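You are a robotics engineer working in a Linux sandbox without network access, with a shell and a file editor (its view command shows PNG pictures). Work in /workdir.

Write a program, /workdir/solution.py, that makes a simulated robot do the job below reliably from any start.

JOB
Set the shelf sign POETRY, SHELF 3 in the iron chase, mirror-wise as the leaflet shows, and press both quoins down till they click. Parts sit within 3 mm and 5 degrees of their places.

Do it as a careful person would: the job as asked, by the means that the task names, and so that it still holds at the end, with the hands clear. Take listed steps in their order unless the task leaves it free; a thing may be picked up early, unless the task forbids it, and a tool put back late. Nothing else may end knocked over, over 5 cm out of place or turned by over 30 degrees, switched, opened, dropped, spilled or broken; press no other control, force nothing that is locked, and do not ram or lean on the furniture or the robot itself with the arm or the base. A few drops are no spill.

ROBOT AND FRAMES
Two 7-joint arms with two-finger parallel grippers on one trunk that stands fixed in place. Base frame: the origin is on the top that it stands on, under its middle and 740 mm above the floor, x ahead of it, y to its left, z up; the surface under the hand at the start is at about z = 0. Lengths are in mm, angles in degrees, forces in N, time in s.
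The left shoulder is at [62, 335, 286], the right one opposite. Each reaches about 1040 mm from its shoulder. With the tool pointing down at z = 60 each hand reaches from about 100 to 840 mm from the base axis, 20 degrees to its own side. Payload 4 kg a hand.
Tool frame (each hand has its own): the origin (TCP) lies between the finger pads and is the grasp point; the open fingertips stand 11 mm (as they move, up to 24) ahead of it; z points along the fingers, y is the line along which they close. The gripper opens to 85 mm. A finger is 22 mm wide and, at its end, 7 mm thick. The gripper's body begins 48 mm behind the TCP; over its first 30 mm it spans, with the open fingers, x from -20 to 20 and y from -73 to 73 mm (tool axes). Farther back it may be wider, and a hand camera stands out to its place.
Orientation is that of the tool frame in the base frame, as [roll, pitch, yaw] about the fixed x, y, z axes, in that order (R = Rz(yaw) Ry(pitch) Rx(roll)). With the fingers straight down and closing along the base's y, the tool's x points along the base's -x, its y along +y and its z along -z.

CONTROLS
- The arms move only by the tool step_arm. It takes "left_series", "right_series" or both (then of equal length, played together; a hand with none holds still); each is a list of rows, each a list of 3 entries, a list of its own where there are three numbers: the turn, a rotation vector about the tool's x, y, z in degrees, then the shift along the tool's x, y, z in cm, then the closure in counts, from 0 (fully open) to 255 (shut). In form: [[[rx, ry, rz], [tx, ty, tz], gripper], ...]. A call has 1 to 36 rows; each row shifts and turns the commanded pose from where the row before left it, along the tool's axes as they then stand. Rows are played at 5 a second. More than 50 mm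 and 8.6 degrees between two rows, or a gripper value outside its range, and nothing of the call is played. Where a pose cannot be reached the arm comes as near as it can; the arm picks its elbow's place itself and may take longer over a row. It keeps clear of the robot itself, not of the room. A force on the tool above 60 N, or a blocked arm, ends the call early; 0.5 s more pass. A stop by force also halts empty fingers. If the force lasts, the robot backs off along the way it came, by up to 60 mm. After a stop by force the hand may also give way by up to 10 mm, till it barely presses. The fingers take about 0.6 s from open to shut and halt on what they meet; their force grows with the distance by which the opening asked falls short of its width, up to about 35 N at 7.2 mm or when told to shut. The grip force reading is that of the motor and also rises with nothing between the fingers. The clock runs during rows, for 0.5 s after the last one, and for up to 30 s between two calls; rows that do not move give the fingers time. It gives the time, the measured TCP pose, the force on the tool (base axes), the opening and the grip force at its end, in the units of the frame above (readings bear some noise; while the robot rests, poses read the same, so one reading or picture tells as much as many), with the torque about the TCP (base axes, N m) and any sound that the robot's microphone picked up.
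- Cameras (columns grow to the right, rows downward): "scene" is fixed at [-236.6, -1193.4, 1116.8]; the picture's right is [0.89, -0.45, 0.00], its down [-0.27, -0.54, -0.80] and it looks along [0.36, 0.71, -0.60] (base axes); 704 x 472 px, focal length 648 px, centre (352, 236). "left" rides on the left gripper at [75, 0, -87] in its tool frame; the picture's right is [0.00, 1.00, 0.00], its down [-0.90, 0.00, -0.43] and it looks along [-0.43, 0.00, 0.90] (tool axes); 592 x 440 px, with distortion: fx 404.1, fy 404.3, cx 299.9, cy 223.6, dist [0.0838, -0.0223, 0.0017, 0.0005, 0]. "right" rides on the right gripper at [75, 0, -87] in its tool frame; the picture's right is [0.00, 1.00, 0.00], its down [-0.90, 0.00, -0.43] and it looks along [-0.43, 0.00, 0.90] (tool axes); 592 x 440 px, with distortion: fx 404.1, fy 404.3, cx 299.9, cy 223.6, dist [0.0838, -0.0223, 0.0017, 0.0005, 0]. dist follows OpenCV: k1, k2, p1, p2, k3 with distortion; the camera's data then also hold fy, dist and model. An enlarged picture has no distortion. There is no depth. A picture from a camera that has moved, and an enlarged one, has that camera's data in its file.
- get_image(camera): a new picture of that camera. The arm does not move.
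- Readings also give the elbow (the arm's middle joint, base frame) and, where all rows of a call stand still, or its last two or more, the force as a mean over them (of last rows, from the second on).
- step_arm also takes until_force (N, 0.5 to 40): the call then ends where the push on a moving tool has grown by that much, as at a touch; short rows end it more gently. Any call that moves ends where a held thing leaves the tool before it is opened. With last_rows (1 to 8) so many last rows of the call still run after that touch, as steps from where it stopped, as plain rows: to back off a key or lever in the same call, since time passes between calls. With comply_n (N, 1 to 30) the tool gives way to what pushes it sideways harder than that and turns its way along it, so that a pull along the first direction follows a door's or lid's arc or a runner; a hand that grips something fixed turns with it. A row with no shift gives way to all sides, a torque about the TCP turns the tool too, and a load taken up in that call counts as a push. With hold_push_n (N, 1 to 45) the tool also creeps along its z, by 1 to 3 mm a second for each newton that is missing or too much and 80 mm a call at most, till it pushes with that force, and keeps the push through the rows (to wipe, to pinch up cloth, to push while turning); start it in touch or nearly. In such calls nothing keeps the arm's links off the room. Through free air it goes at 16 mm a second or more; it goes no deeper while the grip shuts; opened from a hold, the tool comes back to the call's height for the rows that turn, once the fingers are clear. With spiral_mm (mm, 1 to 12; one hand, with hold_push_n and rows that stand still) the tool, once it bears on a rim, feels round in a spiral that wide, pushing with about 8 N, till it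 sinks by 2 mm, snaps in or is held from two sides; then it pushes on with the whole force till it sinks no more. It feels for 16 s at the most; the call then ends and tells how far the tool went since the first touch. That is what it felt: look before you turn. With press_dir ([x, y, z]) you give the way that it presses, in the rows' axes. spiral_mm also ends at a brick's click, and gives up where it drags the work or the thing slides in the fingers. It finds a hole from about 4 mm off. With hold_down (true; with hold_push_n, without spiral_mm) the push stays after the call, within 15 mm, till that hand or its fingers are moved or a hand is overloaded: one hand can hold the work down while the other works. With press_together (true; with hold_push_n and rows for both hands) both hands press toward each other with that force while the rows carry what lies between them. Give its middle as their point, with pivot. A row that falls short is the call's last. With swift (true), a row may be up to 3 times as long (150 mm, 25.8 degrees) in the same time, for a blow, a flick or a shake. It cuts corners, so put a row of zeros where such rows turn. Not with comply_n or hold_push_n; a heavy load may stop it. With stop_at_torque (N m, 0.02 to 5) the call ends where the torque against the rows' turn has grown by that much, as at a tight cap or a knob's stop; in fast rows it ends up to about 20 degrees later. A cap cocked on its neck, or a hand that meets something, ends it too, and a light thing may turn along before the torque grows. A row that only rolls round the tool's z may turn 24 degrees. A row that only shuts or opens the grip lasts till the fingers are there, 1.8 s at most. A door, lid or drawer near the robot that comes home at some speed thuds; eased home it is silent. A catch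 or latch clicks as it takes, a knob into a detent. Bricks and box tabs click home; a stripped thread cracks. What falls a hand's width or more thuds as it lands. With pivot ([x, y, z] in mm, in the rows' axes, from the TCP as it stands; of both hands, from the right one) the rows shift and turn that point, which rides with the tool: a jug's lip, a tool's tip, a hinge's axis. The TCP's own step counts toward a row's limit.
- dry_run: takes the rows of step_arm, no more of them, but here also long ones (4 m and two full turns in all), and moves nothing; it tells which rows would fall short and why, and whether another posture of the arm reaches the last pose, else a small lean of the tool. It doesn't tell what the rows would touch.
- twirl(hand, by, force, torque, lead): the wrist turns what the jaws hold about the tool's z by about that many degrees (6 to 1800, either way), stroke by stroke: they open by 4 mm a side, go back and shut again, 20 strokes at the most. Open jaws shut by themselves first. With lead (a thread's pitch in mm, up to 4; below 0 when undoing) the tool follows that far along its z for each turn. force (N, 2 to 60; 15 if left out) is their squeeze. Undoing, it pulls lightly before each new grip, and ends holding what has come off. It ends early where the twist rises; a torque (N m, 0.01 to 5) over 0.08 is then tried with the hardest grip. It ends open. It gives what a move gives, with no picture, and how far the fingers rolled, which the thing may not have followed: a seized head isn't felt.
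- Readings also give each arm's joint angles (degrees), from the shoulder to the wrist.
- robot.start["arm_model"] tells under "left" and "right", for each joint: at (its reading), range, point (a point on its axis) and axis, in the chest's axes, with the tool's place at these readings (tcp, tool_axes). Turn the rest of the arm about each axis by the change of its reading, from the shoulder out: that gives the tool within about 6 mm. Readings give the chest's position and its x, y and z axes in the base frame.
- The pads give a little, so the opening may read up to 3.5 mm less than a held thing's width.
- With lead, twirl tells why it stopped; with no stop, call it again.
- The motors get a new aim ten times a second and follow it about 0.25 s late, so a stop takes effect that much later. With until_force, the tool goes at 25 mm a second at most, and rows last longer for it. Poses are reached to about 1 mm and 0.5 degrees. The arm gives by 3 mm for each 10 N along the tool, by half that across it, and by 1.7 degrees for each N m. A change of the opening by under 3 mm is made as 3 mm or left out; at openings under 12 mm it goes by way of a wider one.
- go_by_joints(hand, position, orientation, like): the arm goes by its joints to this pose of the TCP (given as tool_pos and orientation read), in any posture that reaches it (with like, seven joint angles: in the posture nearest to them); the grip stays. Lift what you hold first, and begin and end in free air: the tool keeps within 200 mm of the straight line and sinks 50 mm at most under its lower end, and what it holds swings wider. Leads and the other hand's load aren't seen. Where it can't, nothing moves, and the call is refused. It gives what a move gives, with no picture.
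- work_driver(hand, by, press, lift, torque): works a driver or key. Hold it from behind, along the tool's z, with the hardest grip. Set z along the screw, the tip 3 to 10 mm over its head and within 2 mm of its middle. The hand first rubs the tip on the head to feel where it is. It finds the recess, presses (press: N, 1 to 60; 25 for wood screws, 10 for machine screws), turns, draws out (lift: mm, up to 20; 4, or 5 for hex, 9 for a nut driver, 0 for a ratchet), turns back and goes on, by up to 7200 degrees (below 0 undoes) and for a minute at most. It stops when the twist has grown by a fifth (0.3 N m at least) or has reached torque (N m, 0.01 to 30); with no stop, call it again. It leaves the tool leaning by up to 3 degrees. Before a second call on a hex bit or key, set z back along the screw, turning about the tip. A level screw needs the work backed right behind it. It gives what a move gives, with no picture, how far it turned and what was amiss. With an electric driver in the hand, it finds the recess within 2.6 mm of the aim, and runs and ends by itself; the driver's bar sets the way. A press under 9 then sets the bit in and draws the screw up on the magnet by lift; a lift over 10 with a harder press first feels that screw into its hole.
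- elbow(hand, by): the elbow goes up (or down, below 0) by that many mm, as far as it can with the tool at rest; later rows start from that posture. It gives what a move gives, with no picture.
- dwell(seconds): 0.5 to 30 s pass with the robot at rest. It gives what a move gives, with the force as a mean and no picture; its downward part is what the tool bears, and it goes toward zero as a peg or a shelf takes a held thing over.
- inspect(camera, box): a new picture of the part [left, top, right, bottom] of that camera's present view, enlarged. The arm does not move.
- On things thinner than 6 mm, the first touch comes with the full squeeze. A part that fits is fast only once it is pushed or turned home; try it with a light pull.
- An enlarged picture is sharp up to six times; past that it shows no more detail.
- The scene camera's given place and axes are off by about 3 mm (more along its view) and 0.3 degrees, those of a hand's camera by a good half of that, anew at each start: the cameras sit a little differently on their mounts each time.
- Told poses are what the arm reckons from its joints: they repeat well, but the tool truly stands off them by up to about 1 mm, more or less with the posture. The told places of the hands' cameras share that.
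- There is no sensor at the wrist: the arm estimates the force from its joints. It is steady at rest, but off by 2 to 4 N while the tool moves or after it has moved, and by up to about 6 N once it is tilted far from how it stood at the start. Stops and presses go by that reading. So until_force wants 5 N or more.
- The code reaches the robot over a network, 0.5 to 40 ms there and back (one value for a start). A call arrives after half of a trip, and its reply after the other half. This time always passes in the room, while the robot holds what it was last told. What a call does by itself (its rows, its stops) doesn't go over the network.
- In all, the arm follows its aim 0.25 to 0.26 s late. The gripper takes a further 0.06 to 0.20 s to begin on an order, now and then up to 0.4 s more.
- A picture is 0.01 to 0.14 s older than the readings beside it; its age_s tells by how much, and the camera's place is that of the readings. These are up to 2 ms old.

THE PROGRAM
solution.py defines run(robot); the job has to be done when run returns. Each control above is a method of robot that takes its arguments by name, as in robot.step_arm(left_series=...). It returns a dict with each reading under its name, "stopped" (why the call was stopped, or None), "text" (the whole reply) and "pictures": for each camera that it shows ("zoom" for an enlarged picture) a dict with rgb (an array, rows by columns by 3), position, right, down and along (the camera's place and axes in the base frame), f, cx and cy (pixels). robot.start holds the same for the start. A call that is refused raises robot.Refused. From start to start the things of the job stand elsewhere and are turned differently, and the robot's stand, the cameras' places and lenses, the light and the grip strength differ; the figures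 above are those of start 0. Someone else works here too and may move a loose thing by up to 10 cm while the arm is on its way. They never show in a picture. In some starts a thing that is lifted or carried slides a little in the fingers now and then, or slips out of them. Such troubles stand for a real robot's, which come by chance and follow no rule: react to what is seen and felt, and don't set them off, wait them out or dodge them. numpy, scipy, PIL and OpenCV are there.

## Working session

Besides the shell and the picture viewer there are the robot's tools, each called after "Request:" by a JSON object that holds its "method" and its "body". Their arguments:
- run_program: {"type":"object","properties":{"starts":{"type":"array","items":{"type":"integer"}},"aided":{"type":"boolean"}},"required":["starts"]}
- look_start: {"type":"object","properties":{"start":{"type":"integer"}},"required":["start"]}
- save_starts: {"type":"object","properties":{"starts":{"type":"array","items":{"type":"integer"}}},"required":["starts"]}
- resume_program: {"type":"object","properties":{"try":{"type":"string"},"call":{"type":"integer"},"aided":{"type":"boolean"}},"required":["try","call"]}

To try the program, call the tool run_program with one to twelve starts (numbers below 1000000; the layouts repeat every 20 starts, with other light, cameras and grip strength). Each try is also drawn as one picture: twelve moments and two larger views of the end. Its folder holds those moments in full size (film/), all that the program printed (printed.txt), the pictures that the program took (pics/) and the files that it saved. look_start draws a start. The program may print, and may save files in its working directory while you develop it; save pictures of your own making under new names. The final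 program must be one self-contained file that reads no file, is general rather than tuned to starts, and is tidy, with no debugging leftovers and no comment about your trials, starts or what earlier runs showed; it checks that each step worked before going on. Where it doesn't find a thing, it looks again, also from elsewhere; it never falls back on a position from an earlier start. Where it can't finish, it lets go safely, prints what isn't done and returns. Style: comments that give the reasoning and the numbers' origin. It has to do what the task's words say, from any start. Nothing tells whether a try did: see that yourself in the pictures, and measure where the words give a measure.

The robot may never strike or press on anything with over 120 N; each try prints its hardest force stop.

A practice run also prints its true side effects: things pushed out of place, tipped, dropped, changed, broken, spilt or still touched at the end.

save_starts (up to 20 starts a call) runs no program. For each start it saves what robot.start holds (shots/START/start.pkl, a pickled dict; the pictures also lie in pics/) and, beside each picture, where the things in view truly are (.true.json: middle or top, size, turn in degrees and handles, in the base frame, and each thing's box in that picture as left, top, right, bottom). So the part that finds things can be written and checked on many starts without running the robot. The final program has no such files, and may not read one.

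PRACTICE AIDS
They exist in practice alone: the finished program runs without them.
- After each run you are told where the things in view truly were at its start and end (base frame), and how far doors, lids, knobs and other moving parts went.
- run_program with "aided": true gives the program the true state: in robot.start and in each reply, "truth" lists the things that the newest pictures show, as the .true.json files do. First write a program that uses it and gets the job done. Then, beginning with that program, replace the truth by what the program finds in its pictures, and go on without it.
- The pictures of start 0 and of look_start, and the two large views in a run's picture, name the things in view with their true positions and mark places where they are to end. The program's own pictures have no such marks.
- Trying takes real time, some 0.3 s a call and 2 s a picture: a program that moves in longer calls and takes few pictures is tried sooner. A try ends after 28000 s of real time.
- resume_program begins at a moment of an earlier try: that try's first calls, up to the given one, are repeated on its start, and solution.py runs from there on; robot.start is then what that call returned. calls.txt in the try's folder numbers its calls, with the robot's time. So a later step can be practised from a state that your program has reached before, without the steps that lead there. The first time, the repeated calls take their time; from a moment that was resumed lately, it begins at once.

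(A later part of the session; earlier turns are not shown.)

```bash
cd /workdir; cat src/80_job*; cat dev/tail.py; cat dev/build.py; cat dev/vv.py
```

```text
# ---------------------------------------------------------------------------
# The job
# ---------------------------------------------------------------------------

TOUCH = 9.          # a touch, well above the 2 to 4 N by which the force reading is off
OVERSHOOT = 3.      # the arm gives 1.7 N a mm, so this pushes with 5 N; the chase slides at 13


class Job:
    def __init__(self, robot):
        self.hands = [Hand(robot, name) for name in ('left', 'right')]
        self.scene = Scene()
        self.planner = Planner(self.scene, self.hands, self.make_way)

    # -- getting about

    def travel(self, hand, goal, load=()):
        boxes = hand_boxes(hand.read('opening')) + list(load)
        way = hand.route(hand.aim, goal, self.scene.obstacles(), boxes, hand.twist)
        if way is None:
            raise Mishap(f'no clear way for the {hand.name} hand')
        hand.parked = False
        hand.go(way)

    @staticmethod
    def lookout(hand, x, y, z):
        """A pose on the hand's own side whose camera looks straight down."""
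        return pointing((x, hand.side * y, z), -90 * hand.side, 22)

    def park(self, hand):
        if not hand.parked:
            self.travel(hand, self.lookout(hand, 360, 490, 410))
            hand.parked = True

    def make_way(self, hand):
        for other in self.hands:
            if other is not hand:
                self.park(other)

    def rise(self, hand):
        """Go straight up till the fingertips are above all that lies about."""
        tips = carry(hand.aim, tip_ahead(hand.read('opening')) * Z)
        if tips[2] < HOVER + 10:
            hand.go([shifted(hand.aim, (HOVER + 12 - tips[2]) * Z)])

    # -- looking

    def survey(self, stations):
        """Look over the table from these (x, y, z) and their mirror images."""
        charts = []
        for hand in self.hands:
            self.make_way(hand)
            hand.set_opening(WIDE_OPEN, now=False)
            for station in stations:
                self.travel(hand, self.lookout(hand, *station))
                if hand.table is None:
                    hand.calibrate()
                view = hand.view()
                charts.append(Chart(view, hand.table, view.eye, .8 * view.eye[2], 1.25))
        self.scene.find_fixtures(charts)
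        self.scene.update(charts)

    def look_down_on(self, point, height, near=None):
        """Bring a camera over the point, by choice with the hand and yaw of the move near."""
        options, tall = [], self.scene.tall_boxes()
        asides = [0 * X] + [spin(Z, turn) @ X * height * .4 for turn in range(0, 360, 60)]
        for hand, turn, tilt, aside in itertools.product(self.hands, range(0, 360, 30), (25, 8),
                                                         asides):
            yaw = turn + (yaw_and_tilt(near.pick)[0] if near else yaw_and_tilt(hand.aim)[0])
            pose = pointing(point * (X + Y) + aside + height * Z, yaw, tilt) @ frame(-CAMERA)
            sight = (point - pose[:3, 3]) @ pose[:3, :3] - CAMERA
            # The picture spans 28 degrees either way from its middle, which is 25 off the tool's z.
            if abs(np.degrees(np.arctan2(-sight[0], sight[2])) - 22) < 16 and not behind(
                    tall, carry(pose, CAMERA), point[None], 20).any():
                options.append((abs(wrapped(turn)) / 20 + (25 - tilt) / 5 + 12 * aside.any()
                                + 12 * bool(near and near.hand is not hand), hand, pose))
        found = self.planner.reach_any(options)
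        if found is None:
            return None
        hand, _, way = found
        hand.set_opening(WIDE_OPEN, now=False)
        hand.parked = False
        hand.go(way)
        return hand

    def examine(self, part, near=None):
        """Look at a part from close by, and recognise it afresh."""
        height = max(175, 1.7 * part.kind.size.max())
        hand = self.look_down_on(part.place, height, near) or self.look_down_on(part.place, 320)
        self.scene.loose.remove(part)
        if hand is None:
            return
        view, before = hand.view(), list(self.scene.loose)
        self.scene.update([Chart(view, hand.table, part.place, .8 * height, height / 250)])
        for new in self.scene.loose:
            if new not in before and np.linalg.norm((new.place - part.place)[:2]) < 35:
                new.examined = True
                if new.kind.is_quoin:
                    new.pose = tell_bevel(hand.view(zoom_on=new.box), new)

    def find(self, slot):
        """A loose part for the slot, looking ever farther for one if need be."""
        def candidates():
            return [part for part in self.scene.loose if part.kind is slot.kind]

        for stations in (SURVEY, *OTHER_SURVEYS, None):
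            # What wasn't recognised, or was seen more often than it exists, may be it.
            for part in self.scene.suspects(slot.kind):
                if not candidates() and part in self.scene.loose:
                    self.examine(part)
            if candidates() or stations is None:
                break
            self.scene.loose = [part for part in self.scene.loose if part.examined]
            self.survey(stations)
        if not candidates():
            raise Stuck(f'the {slot.kind.name} is nowhere to be seen')
        return sorted(candidates(), key=lambda part: not part.examined)

    def refit_chase(self, view, hiding=()):
        """The chase is loose and the arm's error changes with its posture: measure it anew."""
        scene = self.scene
        hiding = [*hiding, *scene.forme_boxes(), *(part.box for part in scene.loose)]
        pose, score = fit([view], CHASE.outline, scene.chase, on_table(6, 2), hiding)
        if score < .45:
            raise Mishap('the chase is not where it was')
        scene.chase = pose

    def check_forme(self, view):
        """Measure the set parts that are in sight; return those that are not about home."""
        scene, amiss = self.scene, []
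        self.refit_chase(view)
        walls = moved(scene.chase, CHASE.boxes[1:])
        for part, slot in zip(scene.forme, SLOTS):
            pose = scene.chase @ part.pose
            if view.sees(corners((pose, part.kind.size))[1::2]).mean() < .5:
                continue
            pose, score = fit([view], part.kind.outline, pose, on_table(3, 4),
                              walls + scene.forme_boxes(but=part), rounds=3)
            if score > .4:
                part.pose = np.linalg.inv(scene.chase) @ pose
            else:
                amiss.append(part)
        return amiss

    # -- handling

    def pick_up(self, move):
        """Take the part; return its pose in the tool frame."""
        hand, part = move.hand, move.part
        hand.set_opening(move.opening, now=False)
        self.travel(hand, shifted(move.pick, HOVER * Z))
        pose, score = fit([hand.view()], part.kind.outline, part.pose, on_table(4, 5))
        part.examined = False       # whatever goes wrong from here on, look again
        if score < .5 or np.linalg.norm(pose[:3, 3] - part.place) > 3:
            raise Mishap(f'the {part.kind.name} is not where it was')
        hold = np.linalg.inv(move.pick) @ part.pose
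        pick = pose @ np.linalg.inv(hold)
        hand.go([shifted(pick, 25 * Z)])
        hand.go([pick], until_force=TOUCH)
        hold = shifted(hold, (pick - hand.pose)[:3, 3] @ pick[:3, :3] * (X + Z))
        hand.set_opening(0)
        if abs(hand.read('opening') - move.width) > 3:
            raise Mishap(f'the fingers did not close on the {part.kind.name}')
        self.scene.loose.remove(part)
        return hold

    def carry_over(self, move, hold):
        """Carry the part over its aim; return a view from there, and how it then sits."""
        hand, kind = move.hand, move.part.kind
        hand.go([shifted(hand.aim, HOVER * Z)])
        self.travel(hand, shifted(move.put, HOVER * Z), [(hold, kind.size)])
        view, tool = hand.view(), hand.pose
        x, y, z = tool[:3, :3].T
        pose, score = fit([view], kind.outline, tool @ hold,
                          [(False, x, 4), (False, z, 4), (True, y, 8)])
        self.note_hold(view, tool, hold, pose, score, kind)
        return view, hold

    def note_hold(self, *args):
        pass

    def let_go(self, hand, width):
        hand.move([hand.pose])      # take the push off first, or the fingers would flick the part
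        hand.set_opening(release_opening(width))
        self.rise(hand)

    def put_on_table(self, move, hold):
        hand, kind = move.hand, move.part.kind
        hand.go([shifted(move.put, 12 * Z)])
        hand.move([move.put], until_force=TOUCH)
        pose = hand.pose @ hold
        self.scene.loose.append(Part(kind, laid_flat(kind, pose, 0)))
        self.let_go(hand, move.width)

    def put_in_chase(self, move, view, hold):
        """Lower the part 3 mm or more short of its neighbours, and slide it against them."""
        hand, slot, scene = move.hand, move.slot, self.scene
        size = slot.kind.size
        self.refit_chase(view, [(hand.pose @ hold, size)])
        right, far = scene.chase[:3, :2].T
        seat = scene.chase @ slot.release
        put = seat @ np.linalg.inv(hold)
        drop = max(SET_DOWN, move.put[2, 3] - put[2, 3])
        if slot.kind.is_quoin:
            # Its foot passes over the lugs till its side meets the reglet, then goes down.
            inward = right if slot.home[0, 3] < -80 else far
            level = (RIM + 1.5 - CHASE.floor) * Z
            start = level - 3 * inward
            slides = [level + 1.5 * inward, level + .5 * inward, drop * Z]
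        else:
            neighbours = moved(scene.chase, CHASE.boxes[1:]) + scene.forme_boxes()
            start = drop * Z + max(
                (-x * right - y * far for x in range(3, 10) for y in range(3, 8)),
                key=lambda by: clearance([(shifted(seat, by), size)], neighbours, 2.7)
                - np.linalg.norm(by) / 50)
            snug = drop * Z + (OVERSHOOT - 1) * far
            slides = [snug + start @ right * right, snug + OVERSHOOT * right]
        hand.go([shifted(put, start * (X + Y) + 26 * Z)])
        hand.go([shifted(put, start)], until_force=TOUCH)
        hand.move([shifted(put, by) for by in slides], mm=3, until_force=TOUCH + 3)
        self.note_put(hand, seat, hold)
        self.let_go(hand, move.width)
        scene.forme.append(Part(slot.kind, slot.release))
        return self.check_forme(hand.view())

    def note_put(self, *args):
        pass

    def shut_fingers_over(self, poses, hand):
        """Bring some hand's shut fingers over one of the poses; return the hand and the pose."""
        found = self.planner.reach_any([(3 * (other is not hand), other, shifted(pose, HOVER * Z))
                                        for other in self.hands for pose in poses])
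        if found is None:
            raise Mishap('no hand reaches into the chase')
        hand, hover, way = found
        hand.set_opening(0, now=False)
        hand.parked = False
        hand.go(way + [hover] * 3)
        self.check_forme(hand.view())
        return hand, shifted(hover, -HOVER * Z)

    def push_home(self, hand, part, slot, axis):
        """Push a set part along the chase's x or y with the flat of the shut fingers."""
        scene = self.scene
        way, across = scene.chase[:3, axis], scene.chase[:3, 1 - axis]
        half = np.abs(slot.home[axis, :3]) @ slot.kind.size / 2
        face = corners(part.box)[:, axis].min()
        # 5 mm off the middle, the finger misses what lies beyond a short face.
        tip = carry(scene.chase, slot.home[:3, 3] * (X + Y)) - 5 * across
        tip += way * (face - slot.home[axis, 3] - PAD_THICKNESS - 4) + (RIM + 1.8) * Z
        hand, start = self.shut_fingers_over(
            [pointing(tip + tip_ahead(0) * Z, heading(across) + turn) for turn in (0, 180)], hand)
        hand.go([shifted(start, 20 * Z)])
        hand.go([start], until_force=TOUCH)
        travel = slot.home[axis, 3] - half - face + 4 + OVERSHOOT + .5
        hand.move([shifted(start, way * travel)], mm=4, until_force=TOUCH + 3)
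        self.note_put(hand, None, None)
        hand.go([shifted(start, way * (travel - OVERSHOOT - 4))])
        self.rise(hand)
        part.pose = shifted(slot.home, np.eye(3)[1 - axis] * (part.place - slot.home[:3, 3]))
        self.check_forme(hand.view())
        return hand

    def close_gaps(self, hand, slot):
        """A reglet pushed home packs all that lies behind it."""
        part = self.scene.forme[SLOTS.index(slot)]
        for axis in (1, 0, 1, 0):
            gaps = corners((slot.home, slot.kind.size)) - corners(part.box)
            if gaps[:, axis].max() > 1:
                hand = self.push_home(hand, part, slot, axis)

    def press_quoin(self, hand, slot):
        quoin = self.scene.chase @ slot.home
        top = carry(quoin, slot.kind.size[2] / 2 * Z)
        hand, press = self.shut_fingers_over(
            [pointing(top + tip_ahead(0) * Z, heading(quoin[:3, 0]) + turn) for turn in (0, 180)],
            hand)
        hand.go([shifted(press, 20 * Z)])
        hand.move([shifted(press, -3 * Z)], until_force=6)
        self.note_put(hand, None, None)
        for force in (10, 15, 20, 28, 36, 45):
            hand.play([[*hand.STILL, hand.counts]] * 6, hold_push_n=force)
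            hand.aim = hand.pose
            self.note_put(hand, None, None)
            if 'click' in hand.readings['text']:
                break
        self.rise(hand)
        hand.view()

    def fill(self, slot):
        for _ in range(14):
            try:
                parts = self.find(slot)
                move = next(filter(None, (self.planner.plan(part, slot) for part in parts)), None)
                part = move.part if move else parts[0]
                if not part.examined:
                    self.examine(part, move)
                    continue
                if move is None:
                    raise Stuck(f'no hand can get at the {slot.kind.name}')
                view, hold = self.carry_over(move, self.pick_up(move))
                if move.slot is None:
                    self.put_on_table(move, hold)
                    continue
                self.put_in_chase(move, view, hold)
                if slot.kind.material == 'brown':
                    self.close_gaps(move.hand, slot)
                return move.hand
            except Mishap as mishap:
                print(f'{mishap}; looking again')
                self.recover()
        raise Stuck(f'the {slot.kind.name} would not go in')

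    def recover(self):
        for hand in self.hands:
            if hand.counts == 255:
                hand.set_opening(release_opening(hand.read('opening') + 6))
            self.rise(hand)

    def work(self):
        if self.scene.chase is None:
            self.survey(SURVEY)
        for slot in SLOTS[len(self.scene.forme):]:
            hand = self.fill(slot)
        for slot in SLOTS[-2:]:
            self.press_quoin(hand, slot)
        for hand in self.hands:
            self.park(hand)


SURVEY = [(360, y, 410) for y in (90, 225, 360, 490)]
OTHER_SURVEYS = [[(x, y, 300) for y in (20, 170, 320, 470)] for x in (430, 300)]


def run(robot):
    job = Job(robot)
    try:
        job.work()
    except Stuck as stuck:
        print(f'Not done: {stuck}.')
# ---- dev tail
import pickle, os, time, glob, sys
np.set_printoptions(suppress=True,precision=1,linewidth=200)
LOG=open('log.txt','w'); NV=[0]; NC=[0]; T0=time.time(); JOB=[]
def log(*a): print(*a,file=LOG,flush=True)
def f1(v): return '('+' '.join(f'{x:.1f}' for x in np.ravel(v))+')'
def pp(P): return f1(P[:3,3])+f'h{heading(P[:3,0]):.1f}'+('' if P[2,2]>.999 else 'up'+f1(P[:3,2]))
def tp(P): return f1(P[:3,3])+f1(yaw_and_tilt(P))
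class Spy:
    def __init__(s,r): s._r=r; s.start=r.start; s.Refused=r.Refused; s.t=r.start['time_s']
    def __getattr__(s,n):
        def f(**k):
            r=getattr(s._r,n)(**k); NC[0]+=1
            if n=='step_arm':
                s.t=r['time_s']; h='left' if 'left_series' in k else 'right'
                ex={a:b for a,b in r.items() if not a.startswith(('left','right','chest','text','time','pict','stopped','truth'))}
                if r['stopped'] or ex: log(f'   #{NC[0]} t{s.t} STOP',h,r['stopped'],ex or '',r[h+'_tool_pos'],r[h+'_contact_force'],r[h+'_opening'])
            if n=='dry_run' and 'every row is in reach' not in r['text']: log('   dry',r['text'][:160])
            return r
        return f
_view=Hand.view
def _v(self,zoom_on=None):
    pics=[]; op=self.picture
    def pic(*a): pics.append(op(*a)); return pics[-1]
    self.picture=pic; v=_view(self,zoom_on); del self.picture
    NV[0]+=1; v.n=NV[0]; os.makedirs('v',exist_ok=True); sc=JOB[0].scene
    c=dict(pics[-1]); c['rgb']=cv2.imencode('.png',np.ascontiguousarray(c['rgb']))[1]
    pickle.dump(dict(pic=c,eye=v.eye,blockers=v.blockers,tool=self.pose,table=self.table,scene=dump_scene(sc)),open(f'v/{v.n}.pkl','wb'))
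    return v
Hand.view=_v
def dump_scene(sc): return dict(chase=sc.chase,leaflet=sc.leaflet,trays=list(sc.trays),loose=[(p.kind.name,p.pose,p.examined) for p in sc.loose],forme=[(p.kind.name,p.pose) for p in sc.forme])
def wrap(cls,name,after=None,before=None):
    f=getattr(cls,name)
    def g(self,*a,**k):
        b=before(self,*a,**k) if before else None
        try: r=f(self,*a,**k)
        except (Mishap,Stuck) as e:
            if not getattr(e,'told',0): log(f'  !! {name} #{NC[0]} v{NV[0]}',type(e).__name__,e); e.told=1
            raise
        if after: after(self,r,b,*a,**k)
        return r
    setattr(cls,name,g)
def save(self,slot):
    t=self.hands[0].robot.t
    log(f'== {len(self.scene.forme)} {slot.kind.name} call {NC[0]} t {t} real {time.time()-T0:.0f}')
    pickle.dump(dict(scene=dump_scene(self.scene),hands=[(h.aim,h.counts,h.parked,h.eye,h.table) for h in self.hands]),open(f'state_{len(self.scene.forme)}.pkl','wb'))
wrap(Job,'fill',before=save)
wrap(Job,'survey',after=lambda s,r,b,*a:log(' survey',f'v{NV[0]}','chase',None if s.scene.chase is None else pp(s.scene.chase),'trays',len(s.scene.trays),' '.join(p.kind.name[:5]+'(%d,%d)'%tuple(p.place[:2]) for p in s.scene.loose)))
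wrap(Job,'examine',before=lambda s,p,*a:list(s.scene.loose),after=lambda s,r,b,p,*a:log(' exam',f'v{NV[0]}',p.kind.name,pp(p.pose),'->',[q.kind.name+pp(q.pose)+'*'*q.examined for q in s.scene.loose if q not in b],'gone',[q.kind.name for q in b if q not in s.scene.loose and q is not p]))
wrap(Job,'pick_up',after=lambda s,r,b,m:log(' pick',f'v{NV[0]}',m.hand.name,tp(m.pick),'->',tp(m.put),'slot' if m.slot else 'spot','op',m.hand.read('opening'),f'w{m.width:.1f}','err',f1((m.hand.pose-m.hand.aim)[:3,3]),'fit',FIT[0]))
for n in('carry_over','put_in_chase','put_on_table','push_home','press_quoin','find','close_gaps'): wrap(Job,n)
FIT=['']; _fit=fit
def fit(views,outline,pose,*a,**k):
    p,s=_fit(views,outline,pose,*a,**k); FIT[0]=f'{s:.2f}'+f1((p-pose)[:2,3])+f'{angle_between(p,pose):.1f}'; return p,s
wrap(Job,'refit_chase',after=lambda s,r,b,v,*a:log('   chase',f'v{v.n}',FIT[0]))
def offs(p,sl): return p.kind.name[:2]+f1([*(p.pose-sl.home)[:2,3],wrapped(heading(p.pose[:3,0])-heading(sl.home[:3,0]))])
wrap(Job,'check_forme',after=lambda s,r,b,v:log('   forme',' '.join(offs(p,sl)+'!'*(p in r) for p,sl in list(zip(s.scene.forme,SLOTS))[-5:]),'amiss',[p.kind.name for p in r]))
def _nh(self,view,tool,hold,pose,score,kind):
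    h=np.linalg.inv(tool)@pose; log('   hold',f'v{view.n}',f'{score:.2f}','d',f1((h-hold)[:3,3]),f1(Rotation.from_matrix(h[:3,:3]@hold[:3,:3].T).as_rotvec(degrees=True)))
Job.note_hold=_nh
def _np(self,hand,seat,hold):
    e='' if seat is None else 'part '+f1((np.linalg.inv(seat)@hand.pose@hold)[:3,3])
    log('   put',e,'tool',f1(hand.pose[:3,3]),'aim-',f1((hand.aim-hand.pose)[:3,3]),'F',hand.read('contact_force'))
Job.note_put=_np
_init=Job.__init__
def _i(self,robot):
    _init(self,Spy(robot)); JOB[:]=[self]
    if robot.start['time_s']>0:
        d=pickle.load(open(open('/workdir/dev/resume.txt').read().strip(),'rb')); sc=self.scene; q=d['scene']
        sc.chase,sc.leaflet,sc.trays=q['chase'],q['leaflet'],q['trays']
        for n,P,e in q['loose']: sc.loose.append(Part(KINDS.get(n,LUMP),P)); sc.loose[-1].examined=e
        sc.forme=[Part(KINDS[n],P) for n,P in q['forme']]
        for h,x in zip(self.hands,d['hands']): h.aim,h.counts,h.parked,h.eye,h.table=x
Job.__init__=_i

_mv=Hand.move
def _m(self,poses,*a,**k):
    r=_mv(self,poses,*a,**k)
    if r=='it fell short': log('   SHORT',self.name,'want',tp(poses[-1]),'got',tp(self.pose),'j',self.read('joint angles'),self.readings['text'][:200].replace('\n','|'))
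    return r
Hand.move=_m
import glob,sys
s=''.join(open(f).read() for f in sorted(glob.glob('/workdir/src/*.py')))
for f in sys.argv[1:]: s+='\n\n'+open(f).read()
open('/workdir/solution.py','w').write(s); print(len(s.splitlines()),'lines')
import sys; sys.path.insert(0,'/workdir/dev')
from lib import *
def scene_of(q):
    sc=Scene(); sc.chase,sc.leaflet,sc.trays=q['chase'],q['leaflet'],q['trays']
    for n,P,e in q['loose']: sc.loose.append(Part(KINDS.get(n,LUMP),P)); sc.loose[-1].examined=e
    sc.forme=[Part(KINDS[n],P) for n,P in q['forme']]; return sc
def load(run,n):
    run=sorted(glob.glob(f'/workdir/runs/{run}*'))[0]
    d=pickle.load(open(f'{run}/v/{n}.pkl','rb')); c=d['pic']; c['rgb']=cv2.imdecode(c['rgb'],1)
    v=View(c,d['eye'],d['blockers']); v.rgb=c['rgb']; v.tool=d['tool']; v.table=d['table']
    return v,scene_of(d['scene'])
def overlay(v,sc,k=1,extra=()):
    im=cv2.resize(np.ascontiguousarray(v.rgb[:,:,::-1]),None,fx=k,fy=k,interpolation=cv2.INTER_CUBIC)
    if sc.chase is not None:
        draw(v.rgb,v,CHASE.outline,sc.chase,k,sc.forme_boxes(),im)
        for p in sc.forme: draw(v.rgb,v,p.kind.outline,sc.chase@p.pose,k,sc.forme_boxes(but=p),im,(255,255,0))
    for p in sc.loose+list(extra): draw(v.rgb,v,p.kind.outline,p.pose,k,(),im,(255,0,255))
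    return im
COL={'red':(0,0,255),'blue':(255,0,0),'brown':(20,70,140),'grey':(160,160,160),'wood':(0,220,255),'table':(0,80,0)}
def chartim(ch):
    im=cv2.remap(np.ascontiguousarray(ch.view.rgb[:,:,::-1]),ch.view.project(ch.points).astype(np.float32),None,cv2.INTER_LINEAR); im[~ch.valid]//=3
    m=np.zeros_like(im)
    for k,c in COL.items(): m[ch.masks[k]&ch.valid]=c
    return np.hstack([im,m])[::-1].copy()
if __name__=='__main__':
    # vv.py run [plain] n n n
    a=sys.argv[2:]; plain=a[0]=='p'; a=a[plain:]
    ims=[]
    for n in a:
        v,sc=load(sys.argv[1],n); ims.append(np.ascontiguousarray(v.rgb[:,:,::-1]) if plain else overlay(v,sc))
    mont(ims,min(3,len(ims)) if len(ims)!=4 else 2,'/workdir/view/a.png',labels=a)
```

```bash
cd /workdir; cut -c1-330 runs/016_start0/log.txt | head -150
```

```text
 survey v8 chase (364.8 128.9 0.0)h-90.1 trays 2 quad(347,-337) R(392,-201) N(390,375) short(279,-74) E(276,361) A(458,489) T(249,216) red q(240,57) Y(472,-232) word (485,237) long (488,103) F(347,596) 3(509,-304) P(202,-148) L(200,278) H(534,328) long (539,168) blue (188,387) quad(152,168) O(149,112) S(593,-138) E(617,403)
== 0 quad call 20 t 28.4 real 31
 exam v9 quad (347.7 -337.3 8.5)h156.4 -> ['quad(346.8 -337.7 8.5)h156.5*'] gone []
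 pick v10 right (353.2 -340.5 34.7)(-23.5 0.0) -> (403.2 47.2 39.9)(89.9 0.0) slot op 34.1 w34.0 err (-0.3 0.2 -0.1) fit 0.69(0.6 0.6)1.2
   #32 t54.6 STOP right stopped in row 1 (right hand): the held thing left the tool; the commanded pose is now the measured one  [356.4, -336.6, 79.8] [-1.6, -1.1, -0.6] 0.0
  !! carry_over #32 v10 Mishap the right hand stopped: stopped in row 1 (right hand): the held thing left the tool; the commanded pose is now the measured one
 exam v11 quad (152.8 168.3 8.5)h-146.9 -> ['quad(153.4 168.8 8.5)h-144.2*'] gone []
 pick v12 right (159.1 172.9 34.7)(35.8 0.0) -> (403.2 47.2 39.9)(89.9 0.0) slot op 34.1 w34.0 err (0.3 -0.2 0.4) fit 0.74(0.2 0.1)0.1
   hold v13 0.72 d (0.3 0.0 -3.0) (0.0 -3.4 0.0)
   chase v13 0.79(1.2 1.3)0.1
   put part (-1.1 -0.4 0.9) tool (404.1 48.9 40.0) aim- (2.4 -3.9 0.2) F [-4.3, 6.1, -1.7]
   chase v14 0.80(-0.2 0.3)0.1
   forme qu(0.5 -0.3 0.0) amiss []
== 1 P call 53 t 74.5 real 59
 exam v15 P (202.0 -149.0 11.5)h-120.6 -> [] gone []
 survey v23 chase (365.3 128.7 0.0)h-90.0 trays 2 quad(348,-336) R(391,-202) N(390,375) short(279,-74) E(277,361) A(458,490) T(249,216) red q(241,57) Y(472,-233) word (485,237) long (488,102) F(347,596) 3(509,-303) L(201,279) H(534,328) P(187,-73) long (539,167) blue (188,387) O(150,111) S(593,-138) E(617,403)
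 exam v24 P (187.7 -73.5 11.5)h-119.3 -> ['P(186.8 -74.8 11.5)h-123.2*'] gone []
 pick v25 right (187.9 -73.0 36.5)(56.8 0.0) -> (403.9 59.1 41.7)(90.0 0.0) slot op 34.1 w34.0 err (-0.0 -0.1 -0.1) fit 0.74(0.0 0.5)0.0
   hold v26 0.63 d (0.3 0.0 -0.6) (-0.0 0.2 -0.0)
   chase v26 0.78(-0.1 2.2)0.4
   put part (0.9 -0.3 1.0) tool (404.1 60.6 41.4) aim- (2.2 -2.0 0.3) F [-5.5, 3.0, -0.6]
   chase v27 0.80(0.7 -0.2)0.4
   forme qu(0.7 -0.3 -0.3) P(0.1 -0.3 0.8) amiss []
== 2 O call 95 t 138.7 real 112
 exam v28 O (150.3 111.5 11.5)h-86.9 -> ['O(149.6 113.6 11.5)h92.9*'] gone []
 pick v29 right (149.6 114.0 36.5)(92.9 0.0) -> (404.6 82.7 41.7)(90.0 0.0) slot op 34.1 w34.0 err (-0.1 -0.0 0.1) fit 0.73(-0.0 -0.3)0.0
   hold v30 0.76 d (0.0 0.0 -0.4) (-0.0 0.1 -0.0)
   chase v30 0.79(-0.7 0.2)0.4
   put part (1.7 -0.1 0.6) tool (404.3 80.8 40.9) aim- (1.9 -1.3 0.8) F [-2.8, 0.9, -1.5]
   chase v31 0.77(0.8 -2.2)0.5
   forme qu(-0.3 -0.2 -0.3) P(-0.5 -0.2 1.1) O(-0.4 -0.1 0.6) amiss []
== 3 E call 115 t 161.4 real 129
   SHORT right want (360.0 -490.0 410.0)(90.0 22.0) got (364.8 -483.7 405.4)(87.8 21.2) j [-175.1, -27.6, -97.9, 77.4, -35.7, 117.3, 157.5] time_s: 170.3|left_tool_pos: [360.5, 489.7, 410.8]|left_orientation: [-179.8, -21.9, -90.0]|left_contact_force: [-0.8, 0.2, 0.0]|left_torque: [0.06, -0.47, 0.22]|left_opening: 85.3|left_gras
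 exam v32 E (277.1 361.6 11.5)h168.7 -> ['E(276.7 362.7 11.5)h168.6*'] gone []
 pick v33 left (284.5 361.1 36.0)(-11.4 -12.0) -> (404.6 110.7 41.7)(90.0 -12.0) slot op 34.1 w34.0 err (-0.1 0.0 0.3) fit 0.75(-0.0 -0.3)0.2
   #130 t187.1 STOP left stopped in row 8 (left hand): the held thing left the tool; the commanded pose is now the measured one  [347.0, 299.4, 83.1] [-0.6, 0.7, -0.2] 7.5
  !! carry_over #130 v33 Mishap the left hand stopped: stopped in row 8 (left hand): the held thing left the tool; the commanded pose is now the measured one
 exam v34 E (617.3 403.6 11.5)h84.1 -> ['E(617.1 404.5 11.5)h86.1*'] gone []
 pick v35 left (616.9 401.3 36.5)(86.1 0.0) -> (404.6 105.8 41.7)(270.0 0.0) slot op 34.1 w34.0 err (-0.4 0.3 -0.1) fit 0.71(0.1 -0.4)0.4
   hold v36 0.76 d (1.1 0.0 -0.5) (0.0 -0.1 0.0)
   chase v36 0.81(-0.4 0.6)0.0
   put part (-0.8 0.0 1.7) tool (404.3 106.5 41.7) aim- (1.9 -3.6 -0.0) F [-5.0, 5.1, 2.2]
   chase v37 0.81(-0.2 -0.2)0.0
   forme qu(-0.0 0.2 0.0) P(-0.3 0.2 0.4) O(-0.3 0.2 0.1) E(-0.7 0.2 0.6) amiss []
== 4 T call 151 t 215.5 real 165
   SHORT right want (271.5 193.8 64.5)(133.8 25.0) got (289.5 195.9 54.2)(132.4 24.2) j [-100.4, -60.2, -126.3, 85.8, -74.4, 75.2, 126.8] time_s: 225.7|left_tool_pos: [361.9, 490.0, 409.6]|left_orientation: [180.0, -22.1, -90.4]|left_contact_force: [-0.6, -0.4, -0.2]|left_torque: [-0.04, -0.14, 0.09]|left_opening: 40.0|left_gras
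  !! examine #155 v37 Mishap the right hand stopped: it fell short
 exam v38 T (249.9 216.3 11.5)h-46.2 -> ['T(249.6 216.7 11.5)h-46.9*'] gone []
 pick v39 right (248.3 218.1 36.5)(133.1 0.0) -> (404.0 125.9 41.7)(89.9 0.0) slot op 34.1 w34.0 err (0.4 -0.1 0.3) fit 0.75(-0.0 -0.2)0.7
   hold v40 0.71 d (-0.7 0.0 0.3) (-0.0 -0.7 0.0)
   chase v40 0.80(0.7 1.5)0.0
   put part (0.1 -0.6 1.2) tool (404.3 126.6 41.6) aim- (2.5 -2.8 0.1) F [-5.7, 2.5, -1.8]
   chase v41 0.81(0.1 -0.2)0.0
   forme qu(0.4 -0.2 0.3) P(1.2 -0.1 0.2) O(0.9 -0.1 0.1) E(1.0 -0.2 0.0) T(0.7 -0.2 0.4) amiss []
== 5 R call 176 t 242.7 real 183
 exam v42 R (391.8 -202.2 17.5)h148.9 -> ['R(391.7 -202.4 17.5)h148.9*'] gone []
 pick v43 right (392.9 -203.1 42.5)(-31.1 0.0) -> (404.8 149.4 41.7)(89.9 0.0) slot op 34.1 w34.0 err (-0.3 -0.5 0.2) fit 0.73(0.3 0.2)0.2
   hold v44 0.64 d (0.1 -0.0 -1.1) (0.0 -1.2 0.0)
   chase v44 0.80(-0.3 -0.3)0.0
   put part (1.1 -0.4 1.2) tool (404.3 148.3 41.7) aim- (2.3 -1.9 0.0) F [-3.9, 2.4, -0.8]
   chase v45 0.81(-0.1 0.1)0.1
   forme P(1.2 -0.2 -0.4) O(0.8 -0.2 -1.1) E(1.2 -0.2 0.0) T(1.3 -0.2 0.1) R(1.2 -0.1 0.4) amiss []
== 6 Y call 196 t 268.0 real 202
 exam v46 Y (472.1 -233.2 17.5)h131.9 -> ['Y(472.1 -233.3 17.5)h131.4*'] gone []
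 pick v47 right (472.7 -234.1 42.5)(-48.6 0.0) -> (404.4 172.4 41.7)(90.0 0.0) slot op 34.1 w34.0 err (-0.6 -0.2 -0.1) fit 0.81(0.1 0.5)0.0
   hold v48 0.71 d (0.1 0.0 -0.6) (-0.0 0.8 -0.0)
   chase v48 0.76(0.1 -0.1)0.0
   put part (0.6 -0.4 1.8) tool (404.2 171.9 41.9) aim- (2.3 -2.3 -0.2) F [-3.8, 2.0, -2.1]
   chase v49 0.76(0.1 0.2)0.1
   forme O(0.8 -0.1 -0.9) E(1.0 -0.2 0.4) T(1.1 -0.3 0.1) R(1.3 -0.1 0.3) Y(1.1 -0.2 0.4) amiss ['P']
== 7 quad call 216 t 290.9 real 220
 exam v50 quad (348.9 -336.3 8.5)h147.3 -> ['quad(348.1 -336.4 8.5)h147.1*'] gone []
 pick v51 right (354.0 -340.2 34.7)(-32.9 0.0) -> (404.7 196.5 39.9)(89.9 0.0) slot op 34.1 w34.0 err (0.3 0.2 0.0) fit 0.69(0.4 -0.3)0.1
   hold v52 0.86 d (-0.1 -0.0 1.3) (0.0 -0.9 -0.0)
   chase v52 0.77(0.0 -0.2)0.0
   put part (-1.6 -0.6 2.4) tool (404.2 198.0 41.1) aim- (2.5 -4.4 -1.2) F [-4.7, 2.8, 3.1]
   chase v53 0.78(-0.2 0.4)0.1
   forme E(1.4 -0.1 0.3) T(1.5 -0.2 0.0) R(1.7 -0.1 0.8) Y(1.3 -0.2 0.3) qu(-0.6 -0.2 0.1) amiss []
== 8 long reglet call 236 t 317.8 real 240
 exam v54 long reglet (488.7 102.9 8.5)h86.2 -> ['long reglet(488.3 104.2 8.5)h86.2*'] gone []
 pick v55 right (488.3 104.2 35.7)(86.2 0.0) -> (362.5 115.3 40.9)(89.9 0.0) slot op 14.0 w14.0 err (0.2 -0.3 0.3) fit 0.88(-0.4 0.3)0.0
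   hold v56 0.90 d (-0.3 0.0 0.6) (-0.0 -1.0 -0.0)
   chase v56 0.83(-0.3 -0.3)0.1
   put part (1.0 2.2 1.3) tool (364.3 114.4 41.3) aim- (-0.1 -1.8 -0.1) F [-1.7, 3.1, -1.2]
   chase v57 0.82(0.2 -0.9)0.0
   forme T(0.6 0.1 -0.2) R(1.7 -0.1 0.8) Y(1.3 -0.2 0.3) qu(-0.6 -0.2 0.1) lo(0.2 -15.9 0.0) amiss []
   chase v58 0.83(-0.3 1.1)0.0
   forme T(1.5 0.3 -0.1) R(1.7 0.3 0.0) Y(1.3 0.2 -0.2) qu(-0.5 0.2 0.1) lo(0.2 -15.8 0.1) amiss []
   put  tool (366.6 119.2 42.9) aim- (2.8 -0.1 -2.2) F [-6.4, -1.3, 6.6]
   chase v59 0.83(0.2 -0.1)0.1
   forme T(1.3 0.3 0.0) R(1.3 0.3 0.0) Y(1.0 0.2 -0.4) qu(-0.9 0.2 -0.3) lo(-0.6 -1.7 5.1) amiss []
   chase v60 0.79(0.3 -0.8)0.2
   forme T(0.6 0.2 -0.1) R(0.8 0.3 0.4) Y(0.6 0.1 0.2) qu(-1.3 0.2 0.0) lo(-0.5 -3.4 0.2) amiss []
   put  tool (373.2 205.5 43.3) aim- (2.2 -7.0 -2.6) F [-0.7, 10.3, 0.4]
   chase v61 0.80(-0.3 0.2)0.0
   forme T(0.8 0.2 0.1) R(1.0 0.5 0.4) Y(0.7 0.1 0.1) qu(-1.3 0.1 1.2) lo(-0.3 -3.5 0.1) amiss []
   chase v62 0.83(0.1 0.6)0.3
   forme T(1.3 0.2 -0.3) R(1.6 0.5 0.2) Y(1.2 0.2 -0.4) qu(-0.7 0.2 -0.2) lo(-0.0 -7.8 0.9) amiss []
   put  tool (364.6 120.1 40.9) aim- (4.7 -0.5 -0.2) F [-8.3, -1.6, 2.9]
   chase v63 0.83(-0.2 0.1)0.0
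   forme T(1.4 0.1 0.1) R(1.6 0.2 0.2) Y(1.3 0.2 -0.2) qu(-0.7 0.2 -0.2) lo(-0.3 -2.7 4.6) amiss []
   chase v64 0.80(0.1 -1.0)0.3
   forme T(0.7 0.2 -0.2) R(0.8 0.2 0.3) Y(0.6 0.1 0.4) qu(-1.4 0.1 1.1) lo(-0.5 -3.5 0.2) amiss []
   put  tool (374.1 205.2 43.2) aim- (1.1 -6.6 -2.5) F [0.7, 8.8, -0.7]
   chase v65 0.80(0.3 0.2)0.0
   forme T(0.8 0.2 0.1) R(0.9 0.3 0.4) Y(0.7 -0.0 0.1) qu(-1.4 0.1 1.1) lo(-0.1 -4.1 -0.3) amiss []
== 9 S call 292 t 377.7 real 289
 exam v66 S (593.5 -139.0 11.5)h-75.5 -> ['S(592.9 -138.4 11.5)h-76.2*'] gone []
 pick v67 right (593.6 -141.4 36.0)(103.8 12.0) -> (356.3 43.2 47.7)(89.8 12.0) slot op 34.1 w34.0 err (0.0 0.0 -0.1) fit 0.75(-0.5 -0.4)0.3
   hold v68 0.77 d (0.4 0.0 -0.1) (-0.0 0.2 -0.0)
   chase v68 0.82(0.1 0.8)0.2
   put part (-0.9 -4.4 9.1) tool (352.5 45.0 48.0) aim- (6.1 -3.6 -0.3) F [-10.2, 4.3, 2.2]
   chase v69 0.81(-0.3 -0.4)0.0
   forme R(0.8 0.5 -0.1) Y(0.7 -0.0 0.1) qu(-1.4 0.1 1.1) lo(-0.1 -4.1 -0.3) S(-0.9 -1.8 3.4) amiss []
== 10 H call 312 t 402.0 real 308
   SHORT right want (360.0 -490.0 410.0)(90.0 22.0) got (365.7 -481.7 402.9)(90.0 21.7) j [-175.5, -28.0, -98.9, 77.3, -35.4, 117.5, 159.4] time_s: 406.2|left_tool_pos: [362.4, 489.9, 409.0]|left_orientation: [180.0, -22.1, -90.4]|left_contact_force: [-1.0, -0.6, 0.1]|left_torque: [0.11, -0.4, 0.21]|left_opening: 40.0|left_grasp
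   SHORT right want (360.0 -490.0 410.0)(90.0 22.0) got (364.1 -483.1 403.7)(90.0 21.6) j [-175.8, -27.9, -99.0, 77.1, -35.2, 117.7, 159.5] time_s: 407.0|left_tool_pos: [362.4, 489.9, 408.9]|left_orientation: [180.0, -22.1, -90.4]|left_contact_force: [-1.0, -0.6, 0.1]|left_torque: [0.11, -0.4, 0.21]|left_opening: 40.0|left_grasp
   SHORT right want (360.0 -490.0 410.0)(90.0 22.0) got (362.7 -483.6 404.9)(90.0 21.4) j [-175.4, -27.4, -98.7, 77.4, -35.1, 117.3, 159.7] time_s: 407.7|left_tool_pos: [362.4, 489.9, 408.9]|left_orientation: [180.0, -22.1, -90.4]|left_contact_force: [-0.9, -0.6, 0.0]|left_torque: [0.11, -0.38, 0.19]|left_opening: 40.0|left_gras
 exam v70 H (534.8 328.6 11.5)h-172.9 -> ['H(534.5 329.1 11.5)h-172.8*'] gone []
 pick v71 left (529.9 328.5 36.0)(7.2 12.0) -> (356.4 66.0 48.2)(90.0 12.0) slot op 34.1 w34.0 err (-0.3 -0.1 -0.0) fit 0.68(-0.0 0.1)0.0
   hold v72 0.77 d (-0.4 -0.0 -0.2) (0.0 1.3 0.0)
   chase v72 0.82(0.2 0.0)0.0
   #332 t429.2 STOP left stopped in row 6 (left hand): the force on the tool changed by as much as was asked; the commanded pose now lies on the row's line, as far along as the tool got  [351.6, 70.3, 48.7] [-3.7, -0.7, 0.8] 34.1
   put part (-4.6 -5.4 8.9) tool (351.6 70.3 48.7) aim- (0.0 0.0 0.0) F [-3.7, -0.7, 0.8]
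   chase v73 0.81(-0.1 0.1)0.0
   forme Y(0.6 1.2 -3.2) qu(-1.4 0.1 1.1) lo(-0.1 -4.1 -0.3) S(-0.9 -1.8 3.4)! H(-3.5 3.9 -0.2) amiss ['S']
== 11 E call 336 t 432.2 real 332
   SHORT left want (360.0 360.0 410.0)(-90.0 22.0) got (358.5 224.3 409.1)(-89.8 21.9) j [-30.4, 66.7, -148.4, 93.4, -129.6, -117.5, 175.4] time_s: 441.7|left_tool_pos: [358.5, 224.3, 409.1]|left_orientation: [-179.8, -21.9, -89.9]|left_contact_force: [0.6, 0.5, -0.7]|left_torque: [-0.2, -0.05, 0.14]|left_opening: 85.3|left_gras
  !! survey #341 v75 Mishap the left hand stopped: it fell short
   SHORT left want (360.0 360.0 410.0)(-90.0 22.0) got (359.1 224.1 409.3)(-89.9 22.1) j [-30.4, 66.9, -148.5, 93.4, -129.5, -117.5, 175.4] time_s: 446.2|left_tool_pos: [359.1, 224.1, 409.3]|left_orientation: [-179.9, -22.1, -89.9]|left_contact_force: [0.5, -0.8, -0.4]|left_torque: [0.04, -0.11, 0.02]|left_opening: 85.3|left_gra
  !! survey #346 v77 Mishap the left hand stopped: it fell short
   SHORT left want (360.0 360.0 410.0)(-90.0 22.0) got (359.1 224.7 409.5)(-89.9 22.1) j [-30.6, 66.8, -148.5, 93.3, -129.6, -117.4, 175.5] time_s: 450.9|left_tool_pos: [359.1, 224.7, 409.5]|left_orientation: [-179.9, -22.1, -89.9]|left_contact_force: [0.5, 0.1, 0.3]|left_torque: [-0.06, -0.21, 0.25]|left_opening: 85.3|left_gras
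  !! survey #351 v79 Mishap the left hand stopped: it fell short
   SHORT left want (360.0 360.0 410.0)(-90.0 22.0) got (358.7 224.4 409.5)(-89.9 22.1) j [-30.4, 66.9, -148.4, 93.1, -129.7, -117.5, 175.4] time_s: 455.6|left_tool_pos: [358.7, 224.4, 409.5]|left_orientation: [179.8, -22.1, -89.8]|left_contact_force: [-0.1, 0.3, -0.3]|left_torque: [-0.08, -0.08, 0.13]|left_opening: 85.3|left_gra
  !! survey #356 v81 Mishap the left hand stopped: it fell short
   SHORT left want (360.0 360.0 410.0)(-90.0 22.0) got (359.0 224.7 408.8)(-89.9 22.2) j [-30.7, 66.9, -148.3, 93.4, -129.7, -117.1, 175.8] time_s: 460.1|left_tool_pos: [359.0, 224.7, 408.8]|left_orientation: [180.0, -22.2, -89.9]|left_contact_force: [-0.1, 0.7, -0.2]|left_torque: [-0.1, -0.11, 0.19]|left_opening: 85.3|left_gras
  !! survey #361 v83 Mishap the left hand stopped: it fell short
   SHORT left want (360.0 360.0 410.0)(-90.0 22.0) got (358.9 224.8 409.7)(-89.9 22.1) j [-30.6, 66.7, -148.4, 93.4, -129.6, -117.3, 175.7] time_s: 464.5|left_tool_pos: [358.9, 224.8, 409.7]|left_orientation: [-179.7, -22.1, -90.0]|left_contact_force: [-0.9, 0.1, 0.6]|left_torque: [-0.16, -0.29, 0.23]|left_opening: 85.3|left_gra
  !! survey #366 v85 Mishap the left hand stopped: it fell short
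   SHORT left want (360.0 360.0 410.0)(-90.0 22.0) got (359.6 224.3 409.4)(-89.9 21.9) j [-30.3, 66.8, -148.2, 93.0, -129.6, -117.5, 175.6] time_s: 469.2|left_tool_pos: [359.6, 224.3, 409.4]|left_orientation: [179.8, -21.9, -89.8]|left_contact_force: [0.3, 0.2, -0.3]|left_torque: [-0.1, -0.16, -0.03]|left_opening: 85.3|left_gras
  !! survey #371 v87 Mishap the left hand stopped: it fell short
   SHORT left want (360.0 360.0 410.0)(-90.0 22.0) got (359.7 224.0 409.2)(-89.8 22.2) j [-30.7, 66.8, -148.2, 93.4, -129.5, -117.1, 175.8] time_s: 475.0|left_tool_pos: [359.7, 224.0, 409.2]|left_orientation: [-179.8, -22.2, -89.9]|left_contact_force: [0.2, -0.1, 0.3]|left_torque: [0.1, -0.13, 0.13]|left_opening: 85.3|left_grasp
  !! survey #376 v89 Mishap the left hand stopped: it fell short
   SHORT left want (360.0 360.0 410.0)(-90.0 22.0) got (359.2 224.8 409.3)(-89.8 22.1) j [-30.9, 66.7, -148.1, 93.3, -129.8, -117.0, 175.9] time_s: 479.6|left_tool_pos: [359.2, 224.8, 409.3]|left_orientation: [-180.0, -22.1, -89.8]|left_contact_force: [-0.7, -0.3, 1.1]|left_torque: [0.06, -0.25, 0.25]|left_opening: 85.3|left_gra
  !! survey #381 v91 Mishap the left hand stopped: it fell short
   SHORT left want (360.0 360.0 410.0)(-90.0 22.0) got (359.3 224.3 409.2)(-89.8 22.1) j [-30.8, 66.7, -148.0, 93.2, -129.7, -117.0, 175.9] time_s: 484.3|left_tool_pos: [359.3, 224.3, 409.2]|left_orientation: [-180.0, -22.1, -89.8]|left_contact_force: [-0.8, 0.4, 0.7]|left_torque: [-0.02, -0.24, 0.28]|left_opening: 85.3|left_gra
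  !! survey #386 v93 Mishap the left hand stopped: it fell short
   SHORT left want (360.0 360.0 410.0)(-90.0 22.0) got (358.6 224.6 409.3)(-89.8 22.1) j [-30.4, 66.9, -148.5, 93.3, -129.6, -117.4, 175.4] time_s: 488.9|left_tool_pos: [358.6, 224.6, 409.3]|left_orientation: [180.0, -22.1, -89.8]|left_contact_force: [-0.3, -0.8, -0.3]|left_torque: [0.01, -0.21, 0.28]|left_opening: 85.3|left_gra
  !! survey #391 v95 Mishap the left hand stopped: it fell short
   SHORT left want (360.0 360.0 410.0)(-90.0 22.0) got (359.2 224.3 409.3)(-89.8 22.1) j [-30.4, 66.9, -148.4, 93.3, -129.6, -117.4, 175.4] time_s: 493.3|left_tool_pos: [359.2, 224.3, 409.3]|left_orientation: [180.0, -22.1, -89.8]|left_contact_force: [0.2, 0.0, 1.0]|left_torque: [-0.05, -0.1, 0.27]|left_opening: 85.3|left_grasp_
```

```bash
cd /workdir; ls runs/016_start0 | head -30; sed -n 150,160p runs/016_start0/calls.txt | cut -c1-250; cut -c1-260 runs/016_start12/log.txt | head -60; python3 dev/vv.py 016_start0 p 57 58 59 60 63 69
```

```text
calls.txt
film
film.png
log.txt
pics
printed.txt
solution.py
state_0.pkl
state_1.pkl
state_10.pkl
state_11.pkl
state_2.pkl
state_3.pkl
state_4.pkl
state_5.pkl
state_6.pkl
state_7.pkl
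state_8.pkl
state_9.pkl
v
150 215.5 s step_arm
151 215.5 s inspect
152 219.5 s step_arm
153 219.5 s dry_run
154 219.6 s dry_run
155 225.7 s step_arm
156 226.5 s step_arm
157 226.5 s dry_run
158 226.6 s dry_run
159 227.3 s step_arm
160 227.3 s inspect
 survey v8 chase (363.8 -19.5 0.0)h-90.3 trays 2 S(391,-330) quad(402,-197) N(389,226) E(305,128) 3(283,-285) O(419,-245) L(440,283) A(457,341) H(268,399) short(252,-184) Y(471,-363) F(478,16) word (223,-37) T(504,-439) E(212,185) blue (209,16) P(526,-189) R(5
== 0 quad call 20 t 24.5 real 30
 exam v9 quad (402.4 -197.7 14.5)h166.7 -> ['quad(403.5 -196.9 14.5)h166.9*'] gone []
 pick v10 right (396.7 -195.3 40.7)(-13.1 0.0) -> (402.1 -101.3 39.9)(269.8 0.0) slot op 34.1 w34.0 err (-0.0 -0.2 -0.0) fit 0.88(-0.0 -0.2)0.0
   hold v11 0.76 d (-1.1 0.0 -0.4) (0.0 -2.2 0.0)
   chase v11 0.79(1.8 -0.6)0.4
   SHORT right want (401.5 -113.4 64.2)(90.1 0.0) got (400.4 -109.2 70.0)(144.9 0.0) j [74.9, 95.5, 117.7, 114.3, -83.2, 117.5, -175.4] time_s: 58.4|left_tool_pos: [360.0, 489.9, 410.8]|left_orientation: [179.7, -21.9, -89.7]|left_contact_force: [1.0, -1.2, -2
  !! put_in_chase #34 v11 Mishap the right hand stopped: it fell short
 exam v12 quad (530.9 131.5 8.5)h163.9 -> ['quad(531.4 133.0 8.5)h164.1*'] gone []
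 pick v13 right (524.6 134.9 34.7)(164.1 0.0) -> (404.4 -101.7 39.9)(90.1 0.0) slot op 34.1 w34.0 err (0.4 -0.8 -0.3) fit 0.74(1.3 -2.0)0.1
   hold v14 0.77 d (1.5 -0.0 -1.3) (-0.0 -3.3 -0.0)
   chase v14 0.78(-0.2 0.4)0.1
   put part (-0.3 -0.4 1.5) tool (403.9 -114.2 39.9) aim- (2.3 -3.3 -0.0) F [-5.5, 5.0, -2.1]
   chase v15 0.80(0.4 -0.2)0.1
   forme qu(-0.6 -0.0 0.7) amiss []
== 1 P call 57 t 91.1 real 74
 exam v16 P (526.0 -189.8 11.5)h-40.3 -> ['P(527.0 -188.8 11.5)h-41.2*'] gone []
 pick v17 right (525.4 -187.4 36.5)(138.8 0.0) -> (404.4 -89.6 41.7)(89.9 0.0) slot op 34.1 w34.0 err (-0.4 0.1 -0.2) fit 0.75(-0.1 -1.0)0.3
   hold v18 0.70 d (0.2 -0.0 0.0) (0.0 0.8 -0.0)
   chase v18 0.78(-1.8 1.7)0.8
   #72 t110.2 STOP right stopped in row 1 (right hand): the force on the tool changed by as much as was asked; the commanded pose now lies on the row's line, as far along as the tool got  [400.2, -82.5, 52.0] [-0.4, 0.4, 1.5] 34.1
  !! put_in_chase #72 v18 Mishap the right hand stopped: stopped in row 1 (right hand): the force on the tool changed by as much as was asked; the commanded pose now lies on the row's line, as far along as the tool got
 survey v26 chase (364.2 -20.4 0.0)h-90.4 trays 2 S(391,-329) quad(376,-82) N(389,226) E(306,128) 3(283,-284) O(419,-244) L(439,282) A(456,341) short(252,-183) H(269,398) Y(471,-362) T(393,-101) F(477,15) word (223,-36) T(504,-439) E(212,185) blue (209,16) R(5
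 exam v27 T (393.5 -101.5 15.5)h95.6 -> ['P(413.0 -84.0 15.5)h-92.0*'] gone []
  !! pick_up #98 v28 Mishap the P is not where it was
 exam v29 P (413.0 -84.0 15.5)h-92.0 -> ['P(411.1 -84.6 15.5)h-88.5*'] gone []
  !! pick_up #105 v30 Mishap the P is not where it was
 exam v31 P (411.1 -84.6 15.5)h-88.5 -> ['P(411.4 -84.7 15.5)h-88.9*'] gone []
  !! pick_up #112 v32 Mishap the P is not where it was
 exam v33 P (411.4 -84.7 15.5)h-88.9 -> ['P(411.0 -85.0 15.5)h-87.9*'] gone []
  !! pick_up #119 v34 Mishap the P is not where it was
 exam v35 P (411.0 -85.0 15.5)h-87.9 -> ['something(398.9 -84.5 21.0)h0.0*'] gone []
 survey v43 chase (364.4 -20.0 0.0)h-90.3 trays 2 quad(376,-82) S(391,-330) N(390,226) E(306,127) 3(283,-285) O(418,-245) L(440,282) A(458,340) H(269,398) short(251,-184) T(392,-102) Y(471,-363) F(477,16) word (223,-36) T(504,-439) E(213,184) blue (209,18) R(5
 exam v44 T (392.8 -102.5 15.5)h94.6 -> ['P(412.9 -83.8 15.5)h-92.2*'] gone []
  !! pick_up #147 v45 Mishap the P is not where it was
 exam v46 P (412.9 -83.8 15.5)h-92.2 -> ['P(411.4 -85.1 15.5)h-88.6*'] gone []
  !! pick_up #154 v47 Mishap the P is not where it was
 exam v48 P (411.4 -85.1 15.5)h-88.6 -> ['P(411.4 -85.6 15.5)h-88.6*'] gone []
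  !! fill #158 v48 Stuck the P would not go in
```

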